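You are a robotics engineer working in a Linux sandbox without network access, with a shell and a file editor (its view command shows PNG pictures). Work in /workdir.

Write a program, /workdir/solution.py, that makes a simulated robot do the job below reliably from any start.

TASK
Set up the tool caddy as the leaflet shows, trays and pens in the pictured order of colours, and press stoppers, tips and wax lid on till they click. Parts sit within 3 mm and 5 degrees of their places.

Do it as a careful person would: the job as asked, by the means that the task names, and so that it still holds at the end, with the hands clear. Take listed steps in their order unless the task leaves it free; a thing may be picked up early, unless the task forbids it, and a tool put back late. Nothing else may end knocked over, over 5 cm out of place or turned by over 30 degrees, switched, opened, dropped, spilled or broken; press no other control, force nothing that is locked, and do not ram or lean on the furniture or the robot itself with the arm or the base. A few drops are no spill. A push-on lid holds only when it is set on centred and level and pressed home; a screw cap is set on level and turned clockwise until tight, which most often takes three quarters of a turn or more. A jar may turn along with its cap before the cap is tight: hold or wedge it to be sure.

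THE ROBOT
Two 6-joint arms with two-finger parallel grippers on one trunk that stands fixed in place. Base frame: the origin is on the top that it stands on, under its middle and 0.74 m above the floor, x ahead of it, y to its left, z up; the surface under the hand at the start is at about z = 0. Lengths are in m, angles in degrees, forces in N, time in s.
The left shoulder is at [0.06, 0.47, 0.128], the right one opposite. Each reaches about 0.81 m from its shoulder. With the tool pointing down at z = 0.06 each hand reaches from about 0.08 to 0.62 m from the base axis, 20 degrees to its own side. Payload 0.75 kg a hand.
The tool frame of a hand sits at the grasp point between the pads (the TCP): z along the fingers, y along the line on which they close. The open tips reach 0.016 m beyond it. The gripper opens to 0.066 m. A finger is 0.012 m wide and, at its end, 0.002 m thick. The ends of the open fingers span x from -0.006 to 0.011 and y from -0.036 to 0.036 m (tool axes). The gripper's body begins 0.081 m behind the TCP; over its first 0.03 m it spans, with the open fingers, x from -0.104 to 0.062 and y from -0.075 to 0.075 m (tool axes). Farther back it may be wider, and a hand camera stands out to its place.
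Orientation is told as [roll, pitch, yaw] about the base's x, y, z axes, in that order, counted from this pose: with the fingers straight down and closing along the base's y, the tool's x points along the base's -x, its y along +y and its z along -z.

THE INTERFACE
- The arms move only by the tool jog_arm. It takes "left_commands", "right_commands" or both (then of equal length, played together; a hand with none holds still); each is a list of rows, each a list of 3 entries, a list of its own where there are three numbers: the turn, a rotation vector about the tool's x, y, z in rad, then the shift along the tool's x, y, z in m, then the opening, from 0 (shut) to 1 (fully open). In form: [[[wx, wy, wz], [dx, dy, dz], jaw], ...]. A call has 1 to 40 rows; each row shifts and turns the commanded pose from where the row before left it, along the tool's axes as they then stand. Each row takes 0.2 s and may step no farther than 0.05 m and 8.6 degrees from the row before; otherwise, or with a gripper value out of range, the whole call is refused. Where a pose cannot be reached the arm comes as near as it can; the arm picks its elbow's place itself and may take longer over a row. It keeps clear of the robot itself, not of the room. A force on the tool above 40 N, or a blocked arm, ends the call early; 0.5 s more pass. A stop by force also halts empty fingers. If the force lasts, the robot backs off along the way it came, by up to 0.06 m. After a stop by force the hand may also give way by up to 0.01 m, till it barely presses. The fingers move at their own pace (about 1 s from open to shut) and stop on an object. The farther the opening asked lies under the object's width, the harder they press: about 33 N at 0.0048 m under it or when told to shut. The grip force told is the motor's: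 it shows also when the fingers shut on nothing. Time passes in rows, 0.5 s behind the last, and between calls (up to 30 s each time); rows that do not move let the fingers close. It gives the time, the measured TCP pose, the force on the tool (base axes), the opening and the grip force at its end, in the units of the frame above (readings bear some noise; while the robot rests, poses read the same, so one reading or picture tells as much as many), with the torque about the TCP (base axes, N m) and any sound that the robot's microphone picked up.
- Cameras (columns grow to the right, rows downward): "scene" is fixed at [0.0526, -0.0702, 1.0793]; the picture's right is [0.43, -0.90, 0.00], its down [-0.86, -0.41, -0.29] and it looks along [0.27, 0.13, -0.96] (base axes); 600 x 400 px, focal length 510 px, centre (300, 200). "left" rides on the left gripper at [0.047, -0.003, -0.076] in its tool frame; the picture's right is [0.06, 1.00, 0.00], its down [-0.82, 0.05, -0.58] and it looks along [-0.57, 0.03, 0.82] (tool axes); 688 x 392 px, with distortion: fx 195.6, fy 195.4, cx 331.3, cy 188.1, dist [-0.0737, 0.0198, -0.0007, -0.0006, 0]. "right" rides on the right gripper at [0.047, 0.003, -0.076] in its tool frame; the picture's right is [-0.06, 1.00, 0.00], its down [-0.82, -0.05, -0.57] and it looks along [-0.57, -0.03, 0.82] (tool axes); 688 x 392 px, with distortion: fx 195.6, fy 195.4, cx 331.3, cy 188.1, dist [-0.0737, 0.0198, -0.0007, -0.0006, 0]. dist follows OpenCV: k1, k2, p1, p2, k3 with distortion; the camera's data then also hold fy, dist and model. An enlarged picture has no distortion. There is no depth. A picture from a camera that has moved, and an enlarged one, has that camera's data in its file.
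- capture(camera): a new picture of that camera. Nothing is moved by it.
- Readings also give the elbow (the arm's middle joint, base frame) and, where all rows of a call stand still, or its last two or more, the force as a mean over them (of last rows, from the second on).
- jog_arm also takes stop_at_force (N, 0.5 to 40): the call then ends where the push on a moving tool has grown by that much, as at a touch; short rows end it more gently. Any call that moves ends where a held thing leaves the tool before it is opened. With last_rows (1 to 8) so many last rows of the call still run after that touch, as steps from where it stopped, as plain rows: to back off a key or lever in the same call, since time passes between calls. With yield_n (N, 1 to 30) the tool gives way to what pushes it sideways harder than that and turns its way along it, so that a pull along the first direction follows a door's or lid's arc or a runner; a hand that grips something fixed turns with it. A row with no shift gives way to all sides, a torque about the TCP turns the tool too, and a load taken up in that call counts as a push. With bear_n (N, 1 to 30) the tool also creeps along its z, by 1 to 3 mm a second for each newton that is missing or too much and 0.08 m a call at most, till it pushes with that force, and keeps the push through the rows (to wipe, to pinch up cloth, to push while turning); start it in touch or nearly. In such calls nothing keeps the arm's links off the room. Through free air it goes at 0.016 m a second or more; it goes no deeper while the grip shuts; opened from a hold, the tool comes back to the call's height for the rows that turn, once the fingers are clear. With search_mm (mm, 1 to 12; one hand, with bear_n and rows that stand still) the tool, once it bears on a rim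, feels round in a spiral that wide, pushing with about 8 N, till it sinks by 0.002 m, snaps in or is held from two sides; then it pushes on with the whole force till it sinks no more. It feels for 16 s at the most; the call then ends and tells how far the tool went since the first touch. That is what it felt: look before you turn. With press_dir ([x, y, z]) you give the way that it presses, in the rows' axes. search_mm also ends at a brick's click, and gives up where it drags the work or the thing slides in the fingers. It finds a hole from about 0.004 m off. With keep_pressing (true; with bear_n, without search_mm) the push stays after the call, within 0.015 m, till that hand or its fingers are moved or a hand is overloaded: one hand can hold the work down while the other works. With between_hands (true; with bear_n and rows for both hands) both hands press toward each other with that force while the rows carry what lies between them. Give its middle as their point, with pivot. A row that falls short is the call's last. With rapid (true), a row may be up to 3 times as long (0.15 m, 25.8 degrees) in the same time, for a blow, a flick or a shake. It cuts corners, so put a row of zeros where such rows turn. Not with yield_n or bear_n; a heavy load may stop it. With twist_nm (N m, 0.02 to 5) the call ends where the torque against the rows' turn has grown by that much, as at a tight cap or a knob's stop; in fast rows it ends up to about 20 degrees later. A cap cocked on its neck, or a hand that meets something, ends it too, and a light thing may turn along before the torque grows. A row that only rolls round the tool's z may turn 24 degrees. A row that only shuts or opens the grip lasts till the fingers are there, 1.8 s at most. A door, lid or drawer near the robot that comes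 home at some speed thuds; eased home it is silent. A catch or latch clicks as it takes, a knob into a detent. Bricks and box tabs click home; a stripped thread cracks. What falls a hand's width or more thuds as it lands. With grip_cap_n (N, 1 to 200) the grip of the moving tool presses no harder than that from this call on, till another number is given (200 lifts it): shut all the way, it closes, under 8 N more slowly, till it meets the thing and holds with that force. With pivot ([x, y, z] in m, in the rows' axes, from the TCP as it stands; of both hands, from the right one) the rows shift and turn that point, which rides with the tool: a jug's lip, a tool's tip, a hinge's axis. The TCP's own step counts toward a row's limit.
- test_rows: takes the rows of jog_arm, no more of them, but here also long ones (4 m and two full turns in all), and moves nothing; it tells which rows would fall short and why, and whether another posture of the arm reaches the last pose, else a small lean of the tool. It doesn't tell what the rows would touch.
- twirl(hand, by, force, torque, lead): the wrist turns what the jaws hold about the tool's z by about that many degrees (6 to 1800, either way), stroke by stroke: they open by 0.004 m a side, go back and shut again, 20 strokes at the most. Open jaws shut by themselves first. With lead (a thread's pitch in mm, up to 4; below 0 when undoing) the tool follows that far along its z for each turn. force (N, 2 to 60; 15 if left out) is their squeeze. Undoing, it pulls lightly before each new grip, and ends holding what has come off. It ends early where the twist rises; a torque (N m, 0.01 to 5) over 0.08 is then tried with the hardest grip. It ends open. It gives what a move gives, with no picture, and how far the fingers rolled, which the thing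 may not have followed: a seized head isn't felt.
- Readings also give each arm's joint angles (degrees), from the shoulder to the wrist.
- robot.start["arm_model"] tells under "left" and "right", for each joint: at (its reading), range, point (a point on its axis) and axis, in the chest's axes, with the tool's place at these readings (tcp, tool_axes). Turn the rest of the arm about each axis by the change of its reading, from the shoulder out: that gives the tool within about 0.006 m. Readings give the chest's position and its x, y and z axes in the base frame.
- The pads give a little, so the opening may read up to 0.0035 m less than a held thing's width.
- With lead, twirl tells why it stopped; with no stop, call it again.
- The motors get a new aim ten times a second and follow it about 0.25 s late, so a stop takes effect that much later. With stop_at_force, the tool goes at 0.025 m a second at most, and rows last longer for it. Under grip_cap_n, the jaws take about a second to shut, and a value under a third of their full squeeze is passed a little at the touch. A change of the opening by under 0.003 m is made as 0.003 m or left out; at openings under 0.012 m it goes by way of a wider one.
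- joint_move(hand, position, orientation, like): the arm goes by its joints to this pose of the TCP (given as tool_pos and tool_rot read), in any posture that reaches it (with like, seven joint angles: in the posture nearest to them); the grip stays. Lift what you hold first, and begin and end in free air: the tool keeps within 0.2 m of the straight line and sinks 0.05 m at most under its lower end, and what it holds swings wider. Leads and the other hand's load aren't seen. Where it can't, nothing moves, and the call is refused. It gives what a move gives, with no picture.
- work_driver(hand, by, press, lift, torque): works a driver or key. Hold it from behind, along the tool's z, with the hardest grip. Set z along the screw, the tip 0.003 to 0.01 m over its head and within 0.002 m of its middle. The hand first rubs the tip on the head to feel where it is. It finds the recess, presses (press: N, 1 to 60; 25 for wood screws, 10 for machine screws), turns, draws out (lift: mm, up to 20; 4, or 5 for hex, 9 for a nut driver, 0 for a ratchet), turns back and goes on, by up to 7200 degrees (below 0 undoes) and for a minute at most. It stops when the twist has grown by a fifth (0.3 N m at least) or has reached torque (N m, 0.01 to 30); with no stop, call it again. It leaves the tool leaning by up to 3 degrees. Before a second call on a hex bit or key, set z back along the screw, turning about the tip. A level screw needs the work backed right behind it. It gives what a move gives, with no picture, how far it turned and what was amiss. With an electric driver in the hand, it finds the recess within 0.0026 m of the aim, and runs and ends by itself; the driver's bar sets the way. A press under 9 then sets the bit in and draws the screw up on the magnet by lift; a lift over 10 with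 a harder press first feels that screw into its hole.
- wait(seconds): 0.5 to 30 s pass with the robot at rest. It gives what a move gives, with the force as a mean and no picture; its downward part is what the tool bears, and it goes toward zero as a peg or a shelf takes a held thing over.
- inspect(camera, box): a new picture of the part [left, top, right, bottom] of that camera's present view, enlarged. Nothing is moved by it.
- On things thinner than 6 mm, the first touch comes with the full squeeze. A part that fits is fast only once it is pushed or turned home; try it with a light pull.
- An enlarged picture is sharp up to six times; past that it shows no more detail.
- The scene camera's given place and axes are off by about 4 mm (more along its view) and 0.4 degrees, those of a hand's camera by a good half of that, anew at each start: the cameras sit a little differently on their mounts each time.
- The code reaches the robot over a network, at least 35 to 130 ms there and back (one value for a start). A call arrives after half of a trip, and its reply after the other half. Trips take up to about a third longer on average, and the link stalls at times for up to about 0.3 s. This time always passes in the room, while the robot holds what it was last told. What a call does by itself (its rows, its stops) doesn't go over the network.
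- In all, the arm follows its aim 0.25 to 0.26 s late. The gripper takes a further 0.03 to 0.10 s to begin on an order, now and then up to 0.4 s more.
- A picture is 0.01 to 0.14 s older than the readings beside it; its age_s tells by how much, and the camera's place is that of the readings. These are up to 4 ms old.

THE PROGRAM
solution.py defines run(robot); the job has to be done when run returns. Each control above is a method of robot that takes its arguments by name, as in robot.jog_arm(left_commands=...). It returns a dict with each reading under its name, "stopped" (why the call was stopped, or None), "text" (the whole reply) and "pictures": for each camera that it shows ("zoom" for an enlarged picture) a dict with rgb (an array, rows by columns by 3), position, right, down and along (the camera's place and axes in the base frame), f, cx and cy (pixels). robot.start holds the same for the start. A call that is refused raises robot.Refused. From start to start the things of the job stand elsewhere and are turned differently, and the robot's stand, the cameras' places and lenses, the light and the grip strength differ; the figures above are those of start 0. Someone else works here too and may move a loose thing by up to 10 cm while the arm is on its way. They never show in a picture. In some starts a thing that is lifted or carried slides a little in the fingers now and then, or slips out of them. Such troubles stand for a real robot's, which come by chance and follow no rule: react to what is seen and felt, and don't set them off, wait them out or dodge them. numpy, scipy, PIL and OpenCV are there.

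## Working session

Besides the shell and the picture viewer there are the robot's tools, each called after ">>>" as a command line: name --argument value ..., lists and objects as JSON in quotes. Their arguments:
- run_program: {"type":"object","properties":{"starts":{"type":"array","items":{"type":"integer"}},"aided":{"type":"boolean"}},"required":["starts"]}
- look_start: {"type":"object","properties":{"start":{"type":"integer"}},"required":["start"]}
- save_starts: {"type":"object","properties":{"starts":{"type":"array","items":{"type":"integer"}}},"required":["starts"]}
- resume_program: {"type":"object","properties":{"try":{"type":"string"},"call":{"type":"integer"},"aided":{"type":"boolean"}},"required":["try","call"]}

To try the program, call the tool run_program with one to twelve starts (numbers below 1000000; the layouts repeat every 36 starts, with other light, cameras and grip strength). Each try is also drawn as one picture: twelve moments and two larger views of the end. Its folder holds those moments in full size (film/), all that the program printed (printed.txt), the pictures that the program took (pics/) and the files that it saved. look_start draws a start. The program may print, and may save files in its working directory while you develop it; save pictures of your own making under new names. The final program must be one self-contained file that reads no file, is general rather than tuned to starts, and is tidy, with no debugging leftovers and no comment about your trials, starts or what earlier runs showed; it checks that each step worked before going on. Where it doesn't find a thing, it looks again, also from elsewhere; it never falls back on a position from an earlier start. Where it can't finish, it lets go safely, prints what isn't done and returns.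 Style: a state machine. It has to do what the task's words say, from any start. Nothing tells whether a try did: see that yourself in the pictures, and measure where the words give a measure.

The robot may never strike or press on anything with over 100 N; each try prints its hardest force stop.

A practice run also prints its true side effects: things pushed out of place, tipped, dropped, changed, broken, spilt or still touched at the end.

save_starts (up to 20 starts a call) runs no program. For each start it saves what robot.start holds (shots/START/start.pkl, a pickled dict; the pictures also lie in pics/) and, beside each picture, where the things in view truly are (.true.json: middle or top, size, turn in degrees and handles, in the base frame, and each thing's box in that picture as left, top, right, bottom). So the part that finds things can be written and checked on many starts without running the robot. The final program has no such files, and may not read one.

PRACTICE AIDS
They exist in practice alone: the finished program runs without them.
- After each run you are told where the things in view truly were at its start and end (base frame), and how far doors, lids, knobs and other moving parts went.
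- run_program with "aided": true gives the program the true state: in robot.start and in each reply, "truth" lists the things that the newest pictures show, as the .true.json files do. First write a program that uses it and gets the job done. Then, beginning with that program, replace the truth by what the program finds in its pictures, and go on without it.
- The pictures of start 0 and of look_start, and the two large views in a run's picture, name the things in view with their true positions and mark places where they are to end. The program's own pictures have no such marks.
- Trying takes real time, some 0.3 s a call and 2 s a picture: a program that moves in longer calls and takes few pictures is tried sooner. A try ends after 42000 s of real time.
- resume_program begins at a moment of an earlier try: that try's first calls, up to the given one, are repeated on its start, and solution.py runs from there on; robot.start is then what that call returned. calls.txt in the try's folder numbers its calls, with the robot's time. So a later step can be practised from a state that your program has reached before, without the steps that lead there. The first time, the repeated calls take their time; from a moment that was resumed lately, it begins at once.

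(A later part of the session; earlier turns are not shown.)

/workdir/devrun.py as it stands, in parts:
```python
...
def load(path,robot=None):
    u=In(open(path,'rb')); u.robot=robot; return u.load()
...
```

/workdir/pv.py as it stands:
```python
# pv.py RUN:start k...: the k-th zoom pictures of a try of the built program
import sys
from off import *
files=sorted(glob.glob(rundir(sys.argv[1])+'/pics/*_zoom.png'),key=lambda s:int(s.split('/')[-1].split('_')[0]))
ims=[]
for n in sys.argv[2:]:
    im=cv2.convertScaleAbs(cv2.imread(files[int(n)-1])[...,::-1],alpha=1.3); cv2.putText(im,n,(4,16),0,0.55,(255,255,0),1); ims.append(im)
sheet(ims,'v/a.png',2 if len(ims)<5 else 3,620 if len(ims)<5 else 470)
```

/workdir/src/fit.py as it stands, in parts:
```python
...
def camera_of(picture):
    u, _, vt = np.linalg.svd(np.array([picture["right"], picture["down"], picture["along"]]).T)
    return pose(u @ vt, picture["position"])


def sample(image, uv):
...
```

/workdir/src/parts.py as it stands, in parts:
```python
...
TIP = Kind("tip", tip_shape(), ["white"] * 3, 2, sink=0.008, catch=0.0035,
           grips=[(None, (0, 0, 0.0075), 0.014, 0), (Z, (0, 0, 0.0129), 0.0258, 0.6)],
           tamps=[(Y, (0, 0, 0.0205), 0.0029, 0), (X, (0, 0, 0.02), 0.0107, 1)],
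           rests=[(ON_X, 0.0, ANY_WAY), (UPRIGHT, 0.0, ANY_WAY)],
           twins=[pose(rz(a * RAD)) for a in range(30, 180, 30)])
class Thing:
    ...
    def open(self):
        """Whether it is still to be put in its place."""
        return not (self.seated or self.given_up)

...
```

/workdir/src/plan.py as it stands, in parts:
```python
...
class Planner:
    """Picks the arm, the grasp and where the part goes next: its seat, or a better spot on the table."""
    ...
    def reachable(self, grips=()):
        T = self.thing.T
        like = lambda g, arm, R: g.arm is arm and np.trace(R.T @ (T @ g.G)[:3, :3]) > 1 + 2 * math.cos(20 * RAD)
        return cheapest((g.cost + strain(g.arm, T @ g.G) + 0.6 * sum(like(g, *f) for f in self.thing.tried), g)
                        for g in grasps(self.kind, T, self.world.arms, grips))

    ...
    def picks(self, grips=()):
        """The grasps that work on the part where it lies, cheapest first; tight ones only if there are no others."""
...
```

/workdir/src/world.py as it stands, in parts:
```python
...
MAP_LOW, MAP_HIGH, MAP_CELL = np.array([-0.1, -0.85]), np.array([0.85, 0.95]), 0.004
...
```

View /workdir/v/a.png

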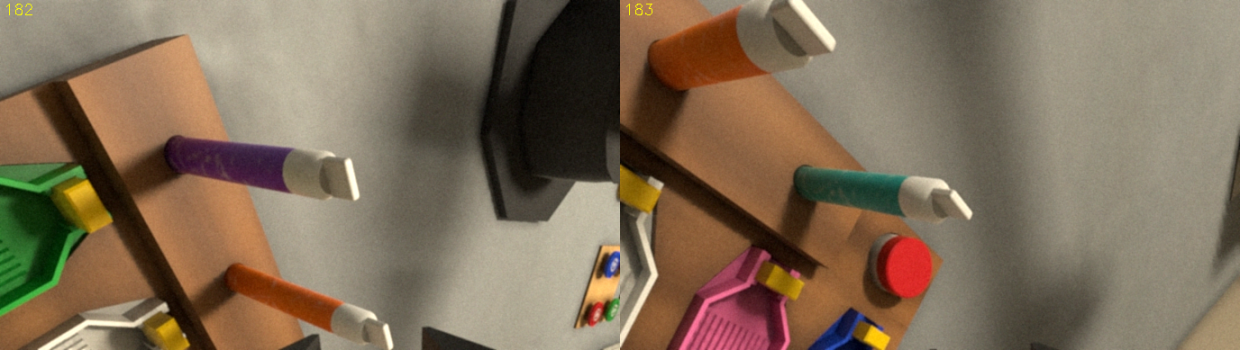

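View /workdir/runs/074_start6428/film.png

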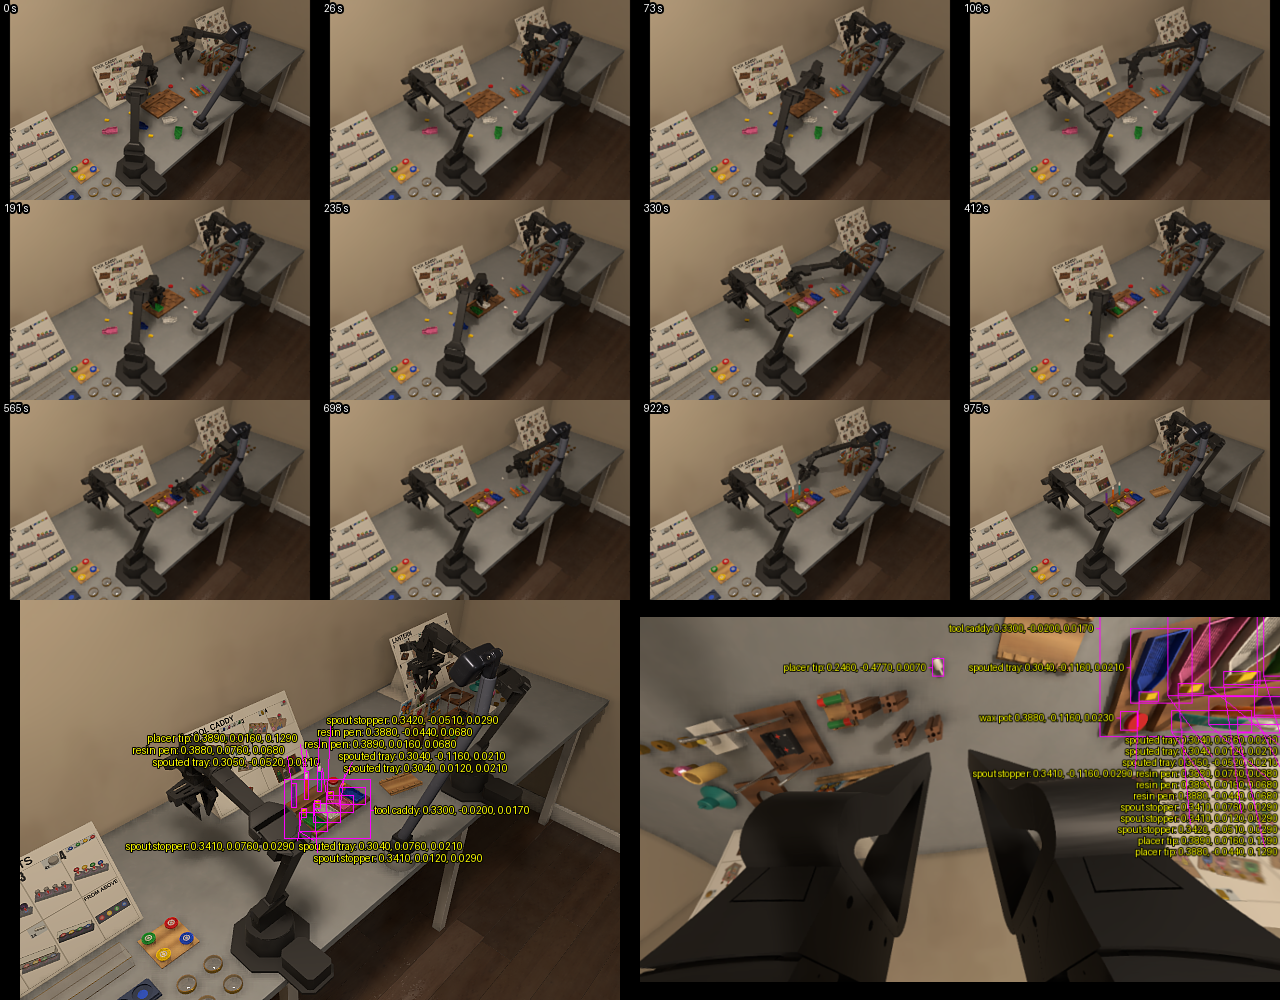

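```bash
cd /workdir && cat src/world.py; cat stub.py; cat conf.json; cat devrun.py
```

```text
from sight import *

# ------------------------------------------------------ the room and routes

FIRST_MARGIN, TRAVEL_MARGIN = 0.045, 0.018
CLUTTER_HEIGHT, NEAREST_WALL = 0.12, 0.65
MAP_LOW, MAP_HIGH, MAP_CELL = np.array([-0.1, -0.85]), np.array([0.85, 0.95]), 0.004


def block(T, low, high):
    """An obstacle: the pose of a box's middle and half its size."""
    return T @ pose(None, np.add(low, high) / 2), np.subtract(high, low) / 2


def block_corners(box):
    return apply(box[0], box_points(-box[1], box[1], 10.0))


def beam(a, b, radius):
    along = unit(b - a)
    side = unit(np.cross(along, [0.01, 0.02, 1]))
    return block(pose(np.c_[along, side, np.cross(along, side)], a), [-radius] * 3,
                 [np.linalg.norm(b - a) + radius, radius, radius])


def distances(P, boxes):
    """The distance from each point to the nearest box; inside one, it is below zero."""
    frames, halves = np.array([b[0] for b in boxes]), np.array([b[1] for b in boxes])
    beyond = np.abs((P - frames[:, None, :3, 3]) @ frames[:, :3, :3]) - halves[:, None]
    return (np.linalg.norm(np.maximum(beyond, 0), axis=2) + np.minimum(beyond.max(2), 0)).min(0)


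HAND_BODY = np.vstack([box_points(low, high, 0.02) for low, high in HAND_BOXES])


def hand_points(opening):
    """Points over the hand in its own frame, and the room that each one needs."""
    heights = np.array([15.3, 9, 2, -8, -20, -32, -45, -62]) * MM
    fingers = np.stack([finger_corners(opening, side, heights).reshape(2, -1, 3) for side in (-1, 1)], 1)
    fingers = np.vstack([(fingers[0] + s * (fingers[1] - fingers[0])).reshape(-1, 3) for s in (0, 1 / 3, 2 / 3, 1)])
    need = np.r_[0.0008 + 0.07 * (FINGER_END[2] - fingers[:, 2]), np.full(len(HAND_BODY), 0.008)]
    return np.vstack([fingers, HAND_BODY]), need


class World:
    """What is known of the table, and routes for the arms that keep clear of it."""

    def __init__(self, arms):
        self.arms, self.things = arms, []
        self.caddy = self.leaflet = self.clutter = None
        self.middle, self.wall = 0.0, NEAREST_WALL
        self.pen_rest = {}
        self.margin = FIRST_MARGIN
        self.random = np.random.default_rng(0)
        self.hands, self.open_hand = {}, hand_points(FULL_OPENING)[0][::3]

    def other(self, arm):
        return self.arms[arm is self.arms[0]]

    def fixtures(self):
        """The robot's mast and feet, and the leaflet."""
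        star = [rz(turn * RAD) for turn in (0, 45, 90, 135)]
        boxes = [block(pose(R), [-0.051, -0.021, 0], [0.051, 0.021, 0.033]) for R in star]
        boxes += [block(np.eye(4), [-0.034, -0.034, 0], [0.034, 0.034, 0.095]),
                  block(np.eye(4), [-0.022, -0.022, 0], [0.022, 0.022, 1.2])]
        for arm in self.arms:
            foot = arm.chain.shoulder * [1, 1, 0]
            boxes += [block(pose(R, foot), [-0.1, -0.042, 0], [0.1, 0.042, 0.015]) for R in star]
            boxes.append(block(pose(None, foot), [-0.06, -0.06, 0], [0.06, 0.06, 0.17]))
        if self.leaflet is not None:
            boxes.append(block(self.leaflet, [-0.216, -0.006, -0.17], [0.216, 0.303, 0.006]))
        return boxes

    def surroundings(self):
        """The wall, and the room that other kits' leaflets take on either side."""
        sheets = [pose(SHEET_LEAN, [self.wall - before, self.middle + side, 0])
                  for before, side in ((0.23, -0.9), (0.38, 0.97))]
        return ([block(np.eye(4), [self.wall - 0.005, -2, 0], [self.wall + 0.5, 2, 2])]
                + [block(T, [-0.3, -0.006, -0.17], [0.3, 0.303, 0.03]) for T in sheets])

    def in_area(self, point):
        """Whether a point lies in this job's part of the table."""
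        return -0.05 < point[0] < self.wall and abs(point[1] - self.middle) < 0.63

    def arm_blocks(self, arm, q):
        """The boxes round an arm in a posture."""
        _, points, tool = arm.chain.frames(q)
        return ([beam(points[1], points[2], 0.05), beam(points[2], points[3], 0.045),
                 block(tool, [-0.03, -0.06, -0.08], [0.03, 0.06, 0.016])] + [block(tool, *b) for b in HAND_BOXES])

    def caddy_blocks(self):
        if self.caddy is None:
            return []
        return [block(self.caddy, [-0.132, -0.083, 0], [0.132, 0.083, 0.018]),
                block(self.caddy, [-0.132, 0.03, 0], [0.054, 0.083, 0.034])]

    def obstacles(self, arm, skip=()):
        """The boxes that an arm has to keep clear of once the other one is parked."""
        boxes = self.fixtures() + self.surroundings() + self.caddy_blocks() + sum(self.pen_rest.values(), [])
        boxes += self.arm_blocks(self.other(arm), self.other(arm).parking)
        return boxes + [t.block(t.T) for t in self.things if t.T is not None and t not in skip and t is not arm.thing]

    def free(self, P, boxes):
        """The distance from each point to the table, the boxes and whatever else stands about."""
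        low, high = P.min(0) - 0.1, P.max(0) + 0.1
        spans = [(T[:3, 3], np.abs(T[:3, :3]) @ half) for T, half in boxes]
        near = [box for box, (at, span) in zip(boxes, spans) if (at + span > low).all() and (at - span < high).all()]
        room = np.minimum(P[:, 2], distances(P, near) if near else 0.1)
        if self.clutter is None:
            return room
        beside = sample(self.clutter, (P[:, :2] - MAP_LOW) / MAP_CELL)
        return np.minimum(room, np.hypot(beside, np.maximum(P[:, 2] - CLUTTER_HEIGHT, 0)))

    def room(self, arm, q, boxes, opening, load=None, care=1.0):
        """How much more room than care times its need the arm has at q; load is the points of what it holds."""
        key = round(opening, 3)
        if key not in self.hands:
            self.hands[key] = hand_points(key)
        P, need = self.hands[key]
        _, joints, T = arm.chain.frames(q + arm.zeros)
        forearm = apply(arm.stand, joints[3] + np.linspace(0, 0.8, 8)[:, None] * (joints[2] - joints[3]))
        if load is not None:
            P, need = np.vstack([P, load]), np.r_[need, np.full(len(load), 0.002)]
        P, need = np.vstack([apply(arm.stand @ T, P), forearm]), np.r_[care * need, np.full(len(forearm), 0.05)]
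        return float(min((self.free(P, boxes) - need).min(), self.barred(apply(T, self.open_hand))))

    def barred(self, P):
        """How far these points of a hand stay outside the domes that the robot keeps clear round its feet and mast."""
        domes = np.array([[*arm.chain.shoulder[:2], 0.08, 0.121] for arm in self.arms] + [[0, 0, 0.1, 0.06]])
        d = P - domes[:, None, :3]
        d[..., 2] = np.maximum(d[..., 2], 0)
        return (np.linalg.norm(d, axis=2).min(1) - domes[:, 3]).min()

    def route(self, arm, goal, opening, boxes):
        """Joint readings that take the arm to the goal with room to spare, or None."""
        load = apply(arm.hold, arm.thing.kind.skin) if arm.thing else None
        room = lambda q: self.room(arm, q, boxes, opening, load)

        def way_out(q):
            T, best = arm.tool(q), (room(q), [q])
            for way in (Z, unit(Z - T[:3, 2]), -T[:3, 2], unit(Z + unit((arm.chain.shoulder - T[:3, 3]) * [1, 1, 0]))):
                path, least = [q], min(room(q), 0) - 0.002
                while best[0] < self.margin and len(path) < 16:
                    step = arm.solve(shifted(T, way * 0.012 * len(path)), 0)
                    if step is None or np.abs(step - path[-1]).max() > 0.4 or room(step) < least:
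                        break
                    path = path + [step]
                    best = max(best, (room(step) - 0.0002 * len(path), path), key=lambda b: b[0])
            return best

        (first, up), (last, down) = way_out(arm.q), way_out(goal)
        margin = min(self.margin, first, last) - 0.003

        def clear(a, b):
            count = int(np.abs(b - a) @ [0.6, 0.6, 0.45, 0.2, 0.25, 0.12] / 0.025) + 2
            return all(room(a + (b - a) * k / count) >= margin for k in self.random.permutation(np.arange(1, count)))

        a, b = up[-1], down[-1]
        for vias in self.detours(arm, a, b):
            stops = [a] + vias + [b]
            if all(room(q) >= margin for q in vias) and all(clear(p, q) for p, q in zip(stops, stops[1:])):
                corners = [q for via in vias for q in (via, via)]
                return up[1:] + [a] * (len(up) > 1) + corners + [b] * (len(down) > 1) + down[::-1]
        return None

    def reach(self, arm, goal, opening=None):
        """Takes an arm to a posture, after the other one has been parked; tells whether there was a way."""
        path = None if goal is None else self.route(arm, goal, max(arm.width, opening or 0), self.obstacles(arm))
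        if path is not None:
            self.park(self.other(arm))
            arm.follow(path + [goal], opening)
        return path is not None

    def travel(self, arm, tool, opening=None):
        """Takes an arm to a pose of its tool."""
        if not self.reach(arm, arm.solve(tool, 0), opening):
            trace("no way", arm.name, arm.q / RAD, tool[:3, 3] * 1000, arm.solve(tool, 0) is not None)
            raise Setback("there is no free way")

    def lowest(self, arm):
        """The tool's pose straight below its present one at which the part in the hand is about to touch."""
        boxes, load, tool = self.obstacles(arm), apply(arm.hold, arm.thing.kind.skin), arm.tool()
        while True:
            q = arm.solve(shifted(tool, -0.002 * Z), 0)
            if q is None or self.room(arm, q, boxes, arm.width, load) <= -0.002:
                return tool
            tool = shifted(tool, -0.002 * Z)

    def park(self, arm):
        if np.abs(arm.q - arm.parking).max() > 5 * RAD:
            other = self.other(arm)
            path = self.route(arm, arm.parking, arm.width, self.obstacles(arm) + self.arm_blocks(other, other.q))
            if path is None:
                raise Setback(f"the {arm.name} arm can't get clear")
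            arm.follow(path + [arm.parking])

    def detours(self, arm, a, b):
        """Lists of stops between two postures, the shortest first."""
        yield []
        raised = lambda q, by: arm.solve(shifted(arm.tool(q), by))
        options = []
        for height in (0.03, 0.06, 0.1, 0.15, 0.22):
            for back in (0, 0.07, 0.14):
                by = np.array([-back, 0, height])
                options += [[raised(a + (b - a) * s, by)] for s in (0.5, 0.25, 0.75)]
                options += [[raised(a, by)], [raised(b, by)], [raised(a, by), raised(b, by)]]
        for _ in range(150):
            stops = a + (b - a) * np.sort(self.random.random((2, 1)), 0)
            stops += self.random.normal([0, -0.3, 0, 0, 0, 0], 0.35, (2, 6))
            options.append([arm.solve(arm.tool(q)) for q in stops])
        length = lambda vias: np.linalg.norm(np.diff([a] + vias + [b], axis=0) * [3, 3, 3, 1, 1, 1], axis=1).sum()
        hubs = [arm.parking] + [arm.solve(pose(TOOL_DOWN, [0.3, arm.chain.shoulder[1] * s, 0.3])) for s in (0.6, 0.2)]
        for hub in (hub for hub in hubs if hub is not None):
            options += [[hub], [np.r_[hub[:3], a[3:]], np.r_[hub[:3], b[3:]]]]
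        yield from sorted((vias for vias in options if all(q is not None for q in vias)), key=length)

    def in_sight(self, eye, point, boxes):
        """Whether no box stands between the eye and the point."""
        steps = np.linspace(0.012, 0.4, 50)
        line = point + steps[steps < np.linalg.norm(eye - point), None] * unit(eye - point)
        return distances(line, boxes).min() > 0.001

    def vantages(self, arm, target, distance, tilts, skip=(), lowest=0.0):
        """Postures from which the camera sees a target, with the direction from the target to the camera."""
        boxes, found = self.obstacles(arm), []
        screens = self.obstacles(arm, skip)
        for tilt in tilts:
            for bearing in range(0, 360, 30) if tilt else [0]:
                way = rz(bearing * RAD) @ ry(tilt * RAD) @ Z
                eye = target + distance * way
                if self.in_sight(eye, target, screens):
                    poses = [arm.aimed(eye, target, rz(roll * RAD) @ X) for roll in range(10, 360, 30)]
                    found += [(arm.solve(T), way) for T in poses if T[2, 3] > lowest]
        found = [(q, way) for q, way in found if q is not None]
        return found, lambda q: self.room(arm, q, boxes, FULL_OPENING) > self.margin + 0.003

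    def screen(self, view, skip=(), caddy=True):
        """The pixels of a view that the robot, the leaflet, the caddy and the known parts cover."""
        boxes = self.fixtures() + (self.caddy_blocks() if caddy else [])
        boxes += self.arm_blocks(self.other(view.arm), self.other(view.arm).parking)
        _, joints, _ = view.arm.chain.frames(view.q)
        bodies = [block_corners(b) for b in boxes + [beam(joints[1], joints[2], 0.045)]]
        bodies += [apply(t.T, t.kind.hull) for t in self.things if t.T is not None and t not in skip]
        return cover(view, bodies, 2) | finger_mask(view)

    def put(self, thing, T):
        """Notes where a part lies, and the piece of the rest under a pen that lies on it."""
        thing.T = T
        if thing.kind is PEN and abs(T[2, 2]) < 0.1 and abs(T[2, 3] - PEN_REST_FLOOR - 0.007) < 0.003:
            foot = pose(rz(heading(T[:3, 2])), T[:3, 3] * [1, 1, 0])
            self.pen_rest[thing] = [block(foot, [x0, -0.03, 0], [x1, 0.03, z]) for x0, x1, z in PEN_REST]
        if self.clutter is not None:
            self.unclutter(thing)

    def put_caddy(self, T):
        """Notes where the caddy stands, with what is seated on it."""
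        for thing in self.things:
            if thing.seated:
                thing.T = T @ inv(self.caddy) @ thing.T
        self.caddy = T

    def postpone(self, thing):
        """Lets the other parts of its kind go first."""
        kinds = [t.kind for t in self.things]
        self.things.sort(key=lambda t: (kinds.index(t.kind), t is thing))

    def place_of(self, thing):
        """The pose that a part is to have."""
        host = thing.host
        return (self.caddy if not host else host.T if host.seated else self.place_of(host)) @ thing.seat

    def bodies(self, skip=()):
        """The shapes and poses of the caddy and what is seated on it."""
        return [(CADDY.shape, self.caddy)] + [(t.kind.shape, t.T) for t in self.things if t.seated and t not in skip]

    def assembly(self):
        """The same in the caddy's own frame."""
        return [(shape, inv(self.caddy) @ T) for shape, T in self.bodies()]

    def map_clutter(self, views, caddies):
        """Notes where coloured things stand that aren't the job's; the caddy may have had any of these poses."""
        shape = tuple(((MAP_HIGH - MAP_LOW) / MAP_CELL).astype(int)[::-1])
        own = [block_corners(b) for b in sum(self.pen_rest.values(), [])] + [apply(T, CADDY.corners) for T in caddies]
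        masks = [cv2.dilate(self.screen(v) | cover(v, own), np.ones((19, 19), np.uint8)) for v in views]
        image, seen = flatten(views, pose(None, np.r_[MAP_LOW, 0]), shape, MAP_CELL, masks)
        _, saturation, value = hsv(image)
        there = (seen & (saturation > 0.33) & (value > 0.2)).astype(np.uint8)
        there = cv2.morphologyEx(there, cv2.MORPH_OPEN, np.ones((3, 3), np.uint8))
        self.clutter = cv2.distanceTransform(1 - there, cv2.DIST_L2, 5) * MAP_CELL

    def unclutter(self, thing):
        """Forgets a patch of clutter that has turned out to be this part."""
        there = (self.clutter == 0).astype(np.uint8)
        count, labels = cv2.connectedComponents(there)
        for cells in (np.argwhere(labels == k) for k in range(1, count)):
            away = distances(level(MAP_LOW + cells[:, ::-1] * MAP_CELL, thing.middle[2]), [thing.block(thing.T)])
            if away.min() < 0.005 and away.max() < 0.05:
                there[tuple(cells.T)] = 0
        self.clutter = cv2.distanceTransform(1 - there, cv2.DIST_L2, 5) * MAP_CELL
import sys; sys.path.insert(0,'/workdir')
from devrun import run
{"halt":"sum(t.setbacks for t in job.world.things)+job.setbacks>7"}
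"""dev harness: traces, checkpoints and resuming"""
import sys,os,pickle,glob,time,traceback,json
sys.path.insert(0,'/workdir/src')
import cv2; cv2.setNumThreads(1)
import tracing, job as J, parts
from job import *
np.set_printoptions(precision=2,suppress=True,linewidth=200)
class Proxy:
    def __init__(s,robot): s.r=robot; s.Refused=robot.Refused; s.start=robot.start; s.n=0; s.t=robot.start.get('t',0); s.last=robot.start
    def __getattr__(s,name):
        f=getattr(s.r,name)
        def call(**k):
            if name=='jog_arm' and DROP.get('job') is not None:
                r=inject(s,f,k)
                if r is not None: return r
            s.n+=1; r=f(**k)
            if 't' in r and 'left_tool_pos' in r: s.t=r['t']; s.last=r; s.moved=s.n
            if r.get('truth'): tracing.ON['truth']=r['truth']
            return r
        return call
DROP={}
def inject(s,f,k):
    job=DROP['job']; arm=job.arm; rows=k.get(arm.name+'_commands')
    if not rows or not arm.thing or len(rows)<3: return None
    n=max(1,int(len(rows)*DROP['rng'].uniform(0.15,0.95))); T=arm.tool()
    at=[]
    for w,d,_ in rows: T=nudged(T,np.r_[d,w]); at.append(apply(T@arm.hold,arm.thing.kind.middle))
    over=lambda p:distances(np.array([[p[0],p[1],0.01]]),job.world.caddy_blocks())[0]<0.03+arm.thing.kind.half.max()
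    if not DROP.get('anywhere'):
        while n>0 and over(at[n-1]): n-=1
    DROP['job']=None
    if n==0: return None
    key=arm.name+'_commands'; f(**{key:rows[:n]}); f(**{key:[[[0,0,0],[0,0,0],min(1,(arm.width+0.014)/0.066)]]}); r=dict(f(**{key:[[[0,0,0],[0,0,0],rows[0][2]]]})); s.n+=3; s.t=r['t']
    tracing.log('    INJECTED drop of',arm.thing.name,'at',(at[n-1]*1000).round(),'row',n,'of',len(rows)); DROP['done'].add(arm.thing.name)
    r['stopped']='injected slip'; return r
NAMED={k:v for k,v in vars(parts).items() if isinstance(v,Kind)}
class Out(pickle.Pickler):
    def persistent_id(s,o):
        if isinstance(o,Proxy): return 'robot'
        if isinstance(o,Kind): return [k for k,v in NAMED.items() if v is o][0]
class In(pickle.Unpickler):
    robot=None
    def persistent_load(s,i): return s.robot if i=='robot' else NAMED[i]
def save(job,state,p):
    os.makedirs('states',exist_ok=True)
    for v in job.views or []: v.cache={}
    job.world.hands={}
    for a in job.arms: a.reply={k:v for k,v in a.reply.items() if k!='pictures'}
    Out(open(f'states/{p.n:04d}_{state.__name__}.pkl','wb')).dump((job,state.__name__,p.n,tracing.ON['n']))
def load(path,robot=None):
    u=In(open(path,'rb')); u.robot=robot; return u.load()
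def run(robot):
    tracing.ON['print']=True; p=Proxy(robot); t0=time.time(); conf=json.load(open('/workdir/conf.json'))
    if conf.get('resume') and robot.start.get('t',1)>0:
        job,name,p.n,tracing.ON['n']=load(conf['resume'],p); state=getattr(job,conf.get('state') or name)
        if conf.get("exec"): exec(conf["exec"],dict(globals(),job=job,p=p))
    else: job=Job(p); state=job.start
    if conf.get('weak'):
        whole=J.Job.drive_home; full=J.PUSHES
        def weak(self,forces):
            return whole(self,forces if self.thing.seated or self.tries>0 else tuple(f for f in full if f<=conf['weak']))
        J.Job.drive_home=weak
    while state:
        save(job,state,p)
        tracing.log(f'[{p.n} t={p.t:.0f} cpu={time.process_time():.0f}] {state.__name__} {job.thing.name if job.thing and state.__name__ in ("locate","insert","check") else ""}')
        if conf.get('stop') and eval(conf['stop']): break
        if conf.get('drop'):
            DROP.setdefault('rng',np.random.default_rng(int(abs(robot.start['left_wrist_force'][1]*1000+robot.start['pictures']['scene']['position'][0]*1e5)))); DROP.setdefault('done',set()); DROP['anywhere']=conf.get('anywhere')
            DROP['job']=job if state.__name__=='carry' and job.thing.name not in DROP['done'] and DROP['rng'].random()<conf['drop'] else None
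        try: state=state()
        except Exception as why:
            tracing.log('    SETBACK',job.thing and job.thing.name,why,'at',' < '.join(f'{f.name}:{f.lineno}' for f in traceback.extract_tb(why.__traceback__)[:0:-1]),f'call {p.n}')
            Out(open(f'states/{p.n:04d}_setback.pk','wb')).dump((job,'setback',p.n,tracing.ON['n']))
            if not isinstance(why,(Setback,robot.Refused)): tracing.log(traceback.format_exc()); break
            state=job.setback(why)
            if conf.get('halt') and eval(conf['halt']): break
    job.report()
```

```bash
cd /workdir && cp stub.py solution.py && echo '{"halt":"job.thing and job.thing.kind is TIP and job.thing.setbacks>=2"}' > conf.json
```

```text
(no output)
```

>>> run_program --starts '[6428,6613]'

```text
start 6428: the program ran to its end; ended at 1066 s after 658 calls; force stops 0; side effects: none; picture: runs/075_start6428/film.png
truly, at the start (base frame, m): tool caddy middle [0.33, -0.02, 0.017], turned -90.0 degrees; spouted tray middle [0.072, 0.117, 0.009], turned 35.0 degrees; spouted tray middle [0.184, 0.071, 0.009], turned 149.0 degrees; spouted tray middle [0.377, 0.395, 0.009], turned -36.0 degrees; spouted tray middle [0.277, 0.231, 0.009], turned 107.0 degrees; resin pen middle [0.213, -0.346, 0.019], turned -107.0 degrees; resin pen middle [0.242, -0.252, 0.019], turned -107.0 degrees; resin pen middle [0.227, -0.3, 0.019], turned -107.0 degrees; wax pot middle [0.109, -0.092, 0.011], turned 74.0 degrees; spout stopper middle [0.467, 0.35, 0.005], turned -56.0 degrees; spout stopper middle [0.409, 0.201, 0.005], turned -73.0 degrees; spout stopper middle [0.173, 0.248, 0.005], turned 124.0 degrees; placer tip middle [0.187, -0.093, 0.007], turned -176.0 degrees; placer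 tip middle [0.419, -0.332, 0.007], turned 162.0 degrees; placer tip middle [0.246, -0.477, 0.007], turned 19.0 degrees; wax pot lid middle [0.425, -0.199, 0.006], turned -15.0 degrees
truly, at the end (base frame, m): tool caddy middle [0.33, -0.02, 0.017], turned -90.0 degrees; spouted tray middle [0.304, 0.076, 0.021], turned -90.0 degrees; spouted tray middle [0.305, 0.012, 0.021], turned -90.0 degrees; spouted tray middle [0.305, -0.052, 0.021], turned -90.0 degrees; spouted tray middle [0.304, -0.116, 0.021], turned -90.0 degrees; resin pen middle [0.388, 0.076, 0.068], turned 151.0 degrees; resin pen middle [0.388, 0.016, 0.068], turned -168.0 degrees; resin pen middle [0.388, -0.044, 0.068], turned 96.0 degrees; wax pot middle [0.388, -0.116, 0.023], turned 140.0 degrees; spout stopper middle [0.341, 0.076, 0.029], turned 91.0 degrees; spout stopper middle [0.342, -0.052, 0.029], turned 90.0 degrees; spout stopper middle [0.342, 0.012, 0.029], turned 90.0 degrees; spout stopper middle [0.341, -0.116, 0.029], turned 90.0 degrees; placer tip middle [0.388, 0.016, 0.129], turned -90.0 degrees; placer tip middle [0.388, -0.044, 0.129], turned -90.0 degrees; placer tip middle [0.388, 0.076, 0.129], turned 90.0 degrees
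The caddy is set up.

start 6613: the program ran to its end; ended at 1086 s after 688 calls; force stops 0; side effects: none; picture: runs/075_start6613/film.png
truly, at the start (base frame, m): tool caddy middle [0.271, -0.004, 0.017], turned -163.0 degrees; spouted tray middle [0.162, 0.279, 0.009], turned 65.0 degrees; spouted tray middle [0.389, 0.235, 0.009], turned 178.0 degrees; spouted tray middle [0.215, 0.395, 0.009], turned -12.0 degrees; spouted tray middle [0.3, 0.175, 0.009], turned -105.0 degrees; resin pen middle [0.291, -0.392, 0.019], turned -87.0 degrees; resin pen middle [0.287, -0.294, 0.019], turned -87.0 degrees; resin pen middle [0.289, -0.344, 0.019], turned -87.0 degrees; wax pot middle [0.299, -0.202, 0.011], turned -111.0 degrees; spout stopper middle [0.139, 0.146, 0.005], turned 0.0 degrees; spout stopper middle [0.465, 0.307, 0.005], turned 64.0 degrees; spout stopper middle [0.446, 0.119, 0.005], turned 175.0 degrees; spout stopper middle [0.407, 0.327, 0.005], turned 31.0 degrees; placer tip middle [0.166, -0.225, 0.007], turned -7.0 degrees; placer tip middle [0.455, -0.245, 0.007], turned -41.0 degrees; placer tip middle [0.493, -0.37, 0.007], turned -162.0 degrees
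truly, at the end (base frame, m): tool caddy middle [0.271, -0.005, 0.017], turned -163.0 degrees; spouted tray middle [0.355, 0.048, 0.021], turned -163.0 degrees; spouted tray middle [0.294, 0.03, 0.021], turned -163.0 degrees; spouted tray middle [0.233, 0.011, 0.021], turned -163.0 degrees; spouted tray middle [0.171, -0.009, 0.021], turned -163.0 degrees; resin pen middle [0.38, -0.032, 0.068], turned 172.0 degrees; resin pen middle [0.323, -0.049, 0.068], turned 104.0 degrees; resin pen middle [0.265, -0.067, 0.068], turned 119.0 degrees; wax pot middle [0.197, -0.088, 0.023], turned -140.0 degrees; spout stopper middle [0.244, -0.025, 0.029], turned -163.0 degrees; spout stopper middle [0.305, -0.005, 0.029], turned -163.0 degrees; spout stopper middle [0.366, 0.013, 0.029], turned 17.0 degrees; spout stopper middle [0.182, -0.044, 0.029], turned -163.0 degrees; placer tip middle [0.265, -0.067, 0.129], turned -164.0 degrees; placer tip middle [0.323, -0.049, 0.129], turned 19.0 degrees; placer tip middle [0.38, -0.032, 0.129], turned 17.0 degrees
The caddy is set up.
```

```bash
cd /workdir && cp built_072.py solution.py; for s in 6428 6613; do grep -n SETBACK runs/075_start$s/trace.txt | cut -c1-200; tail -8 runs/075_start$s/trace.txt | cut -c1-200; ls runs/075_start$s/states | tail -3; done
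```

```text
    . fit 185_seated-lid-of-the-wax-pot 0.91 [-0.3 -0.4 0.0][-0.0 -0.3 0.5]
    . fit 185_seated-purple-pen 0.98 [0.2 -0.4 0.1][-0.6 1.8 -0.6]
    . fit 185_seated-orange-pen 0.99 [0.5 0.3 -0.0][-0.2 1.6 -0.0]
    . fit 185_seated-teal-pen 0.98 [0.2 0.0 -2.3][0.0 1.8 1.9]
    . fit 185_seated-tip-of-the-purple-pen 0.93 [-2.2 -1.4 0.9][-1.6 4.5 3.1]
    . fit 185_seated-tip-of-the-orange-pen 0.91 [-0.5 0.3 -0.2][-1.2 3.0 14.4]
    . fit 185_seated-tip-of-the-teal-pen 0.94 [0.1 0.1 0.3][1.8 0.5 -8.3]
[657 t=1062 cpu=97] finish 
0655_choose.pkl
0655_review.pkl
0657_finish.pkl
    . fit 199_seated-tip-of-the-purple-pen 0.92 [-1.0 1.8 1.3][3.2 -0.1 1.5]
    . fit 199_seated-tip-of-the-orange-pen 0.93 [-0.0 0.1 -0.3][1.3 4.6 -14.3]
    . fit 199_seated-tip-of-the-teal-pen 0.92 [-0.0 1.0 0.2][2.7 1.9 -8.6]
    . fit 200_caddy 0.88 [0.5 -0.4 -0.4][-0.1 -0.0 0.0]
    . fit 200_seated-stopper-of-the-green-tray 0.88 [-0.9 0.5 2.0][0.3 -1.4 1.4]
    . fit 200_seated-wax-pot 0.83 [-0.1 0.4 0.6][0.1 0.3 0.4]
    . fit 200_seated-purple-pen 0.99 [0.9 -1.2 -0.0][3.0 2.9 0.5]
[687 t=1082 cpu=102] finish 
0682_choose.pkl
0682_review.pkl
0687_finish.pkl
```

```bash
cd /workdir && cat > t66.py <<'E'
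from off import *
for s in ('6428','6613'):
    d=f'runs/074_start{s}'; fs=sorted(glob.glob(d+'/pics/*_zoom.json'),key=lambda s:int(s.split('/')[-1].split('_')[0]))
    out=[]
    for k,f in enumerate(fs,1):
        if k<140: continue
        j=json.load(open(f)); T=camera_of(j); e=T[:3,3]; r=T[:3,:3]@[(344-j['cx'])/j['f'],(194-j['cy'])/j['f'],1]; p=e-r*e[2]/r[2]
        out.append(f'{k}:({p[0]*1000:.0f},{p[1]*1000:.0f})')
    print(s,' '.join(out))
    for f in sorted(glob.glob(f'runs/075_start{s}/states/*_plan.pkl')):
        job=load(f)[0]
        if job.thing.kind is TIP:
            w=job.world; P=Planner(w,job.thing); m=job.thing.middle
            print(f[-13:],job.thing.name,(m*1000).round(),'axis',job.thing.T[:3,2].round(2),'reachable',len(P.reachable()),'picks',len(P.picks()),'clutter',sample(w.clutter,(m[None,:2]-MAP_LOW)/MAP_CELL))
E
python t66.py
```

```text
6428 140:(372,-229) 141:(390,-223) 142:(389,-244) 143:(380,-230) 144:(498,121) 145:(334,-52) 146:(393,78) 147:(481,129) 148:(239,-258) 149:(240,-260) 150:(271,-259) 151:(497,5) 152:(309,-43) 153:(390,14) 154:(485,-4) 155:(245,-291) 156:(225,-303) 157:(255,-306) 158:(491,-82) 159:(317,-33) 160:(389,-47) 161:(478,-92) 162:(193,-85) 163:(181,-92) 164:(271,-75) 165:(393,86) 166:(341,-35) 167:(399,50) 168:(413,101) 169:(391,25) 170:(416,-327) 171:(414,-329) 172:(514,-357) 173:(400,19) 174:(336,-28) 175:(398,-16) 176:(411,39) 177:(392,-36) 178:(358,-32) 179:(369,1) 180:(246,-478) 181:(245,-478) 182:(245,-478) 183:(245,-478) 184:(358,-31)
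0421_plan.pkl tip of the purple pen [ 242. -477.    8.] axis [ 0.94  0.33 -0.  ] reachable 59 picks 3 clutter [0.0845]
0530_plan.pkl tip of the purple pen [ 178. -163.    8.] axis [-0.68  0.73  0.02] reachable 82 picks 54 clutter [0.2579]
0581_plan.pkl tip of the orange pen [185. -93.   7.] axis [-1.   -0.09  0.01] reachable 98 picks 74 clutter [0.2697]
0598_plan.pkl tip of the orange pen [200. -20.  14.] axis [ 0.01 -0.    1.  ] reachable 208 picks 165 clutter [0.2701]
0629_plan.pkl tip of the teal pen [ 416. -333.    7.] axis [-0.95  0.31  0.02] reachable 68 picks 51 clutter [0.1759]
6613 140:(272,-47) 141:(211,36) 142:(448,-242) 143:(451,-238) 144:(439,-228) 145:(396,-178) 146:(409,-197) 147:(426,-192) 148:(423,-181) 149:(243,-46) 150:(382,-150) 151:(373,-159) 152:(350,-162) 153:(383,-105) 154:(216,-13) 155:(378,-43) 156:(430,-28) 157:(375,-13) 158:(491,-356) 159:(500,-374) 160:(552,-358) 161:(421,-36) 162:(241,-10) 163:(347,-52) 164:(394,-12) 165:(313,-36) 166:(156,-212) 167:(164,-213) 168:(56,-196) 169:(308,-52) 170:(253,-81) 171:(261,-101) 172:(261,-101) 173:(261,-101) 174:(261,-101) 175:(260,-102) 176:(268,-157) 177:(205,-141) 178:(289,-128) 179:(294,-135) 180:(315,-142) 181:(311,-121) 182:(322,-20) 183:(268,-74) 184:(307,-65) 185:(254,-50) 186:(253,-105) 187:(307,-66) 188:(254,-49) 189:(310,12) 190:(308,-24) 191:(197,-104)
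0483_plan.pkl tip of the purple pen [ 488. -377.    7.] axis [-0.96 -0.29 -0.  ] reachable 47 picks 37 clutter [0.1961]
0503_plan.pkl tip of the purple pen [ 265. -187.    7.] axis [-0.52  0.85 -0.  ] reachable 72 picks 44 clutter [0.326]
0518_plan.pkl tip of the purple pen [ 307. -196.    7.] axis [0.99 0.11 0.01] reachable 76 picks 44 clutter [0.3089]
0533_plan.pkl tip of the purple pen [ 295. -182.   13.] axis [ 0.01 -0.    1.  ] reachable 126 picks 83 clutter [0.3245]
0596_plan.pkl tip of the orange pen [ 451. -252.    7.] axis [ 0.75 -0.66 -0.  ] reachable 62 picks 38 clutter [0.2727]
0612_plan.pkl tip of the orange pen [ 432. -235.    8.] axis [-0.97  0.23 -0.  ] reachable 64 picks 43 clutter [0.2862]
0627_plan.pkl tip of the orange pen [ 440. -193.   13.] axis [ 0. -0.  1.] reachable 112 picks 76 clutter [0.3291]
0656_plan.pkl tip of the teal pen [ 162. -229.    7.] axis [ 0.99 -0.13  0.  ] reachable 73 picks 46 clutter [0.2256]
```

```bash
cd /workdir && python pv.py 74:6613 167 168 169 170 171 175 176 177 178; tail -75 runs/074_start6613/calls.txt | cut -c1-150 | head -50
```

```text
567 897.7 s inspect
568 901.1 s jog_arm
569 901.2 s inspect
570 902.5 s jog_arm
571 903.6 s jog_arm
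572 904.8 s jog_arm
573 906.4 s jog_arm
574 906.4 s inspect
575 910.5 s jog_arm
576 910.5 s inspect
577 912.2 s inspect
578 915.8 s inspect
579 919.3 s inspect
580 923.0 s inspect
581 926.8 s inspect
582 930.4 s inspect
583 935.6 s jog_arm
584 939.3 s jog_arm
585 940.3 s jog_arm
586 941.8 s jog_arm
587 943.9 s jog_arm
588 944.0 s inspect
589 947.8 s jog_arm
590 947.8 s inspect
591 951.7 s jog_arm
592 951.8 s inspect
593 961.7 s jog_arm
594 961.7 s inspect
595 963.0 s jog_arm
596 964.4 s jog_arm
597 965.5 s jog_arm
598 967.1 s jog_arm
599 967.1 s inspect
600 970.7 s jog_arm
601 970.8 s inspect
602 971.2 s inspect
603 971.5 s inspect
604 972.9 s jog_arm
605 974.3 s jog_arm
606 975.7 s jog_arm
607 977.0 s jog_arm
608 978.4 s jog_arm
609 979.6 s jog_arm
610 980.9 s jog_arm
611 982.1 s jog_arm
612 983.7 s jog_arm
613 985.0 s jog_arm
614 986.6 s jog_arm
615 987.6 s jog_arm
616 988.5 s jog_arm
```

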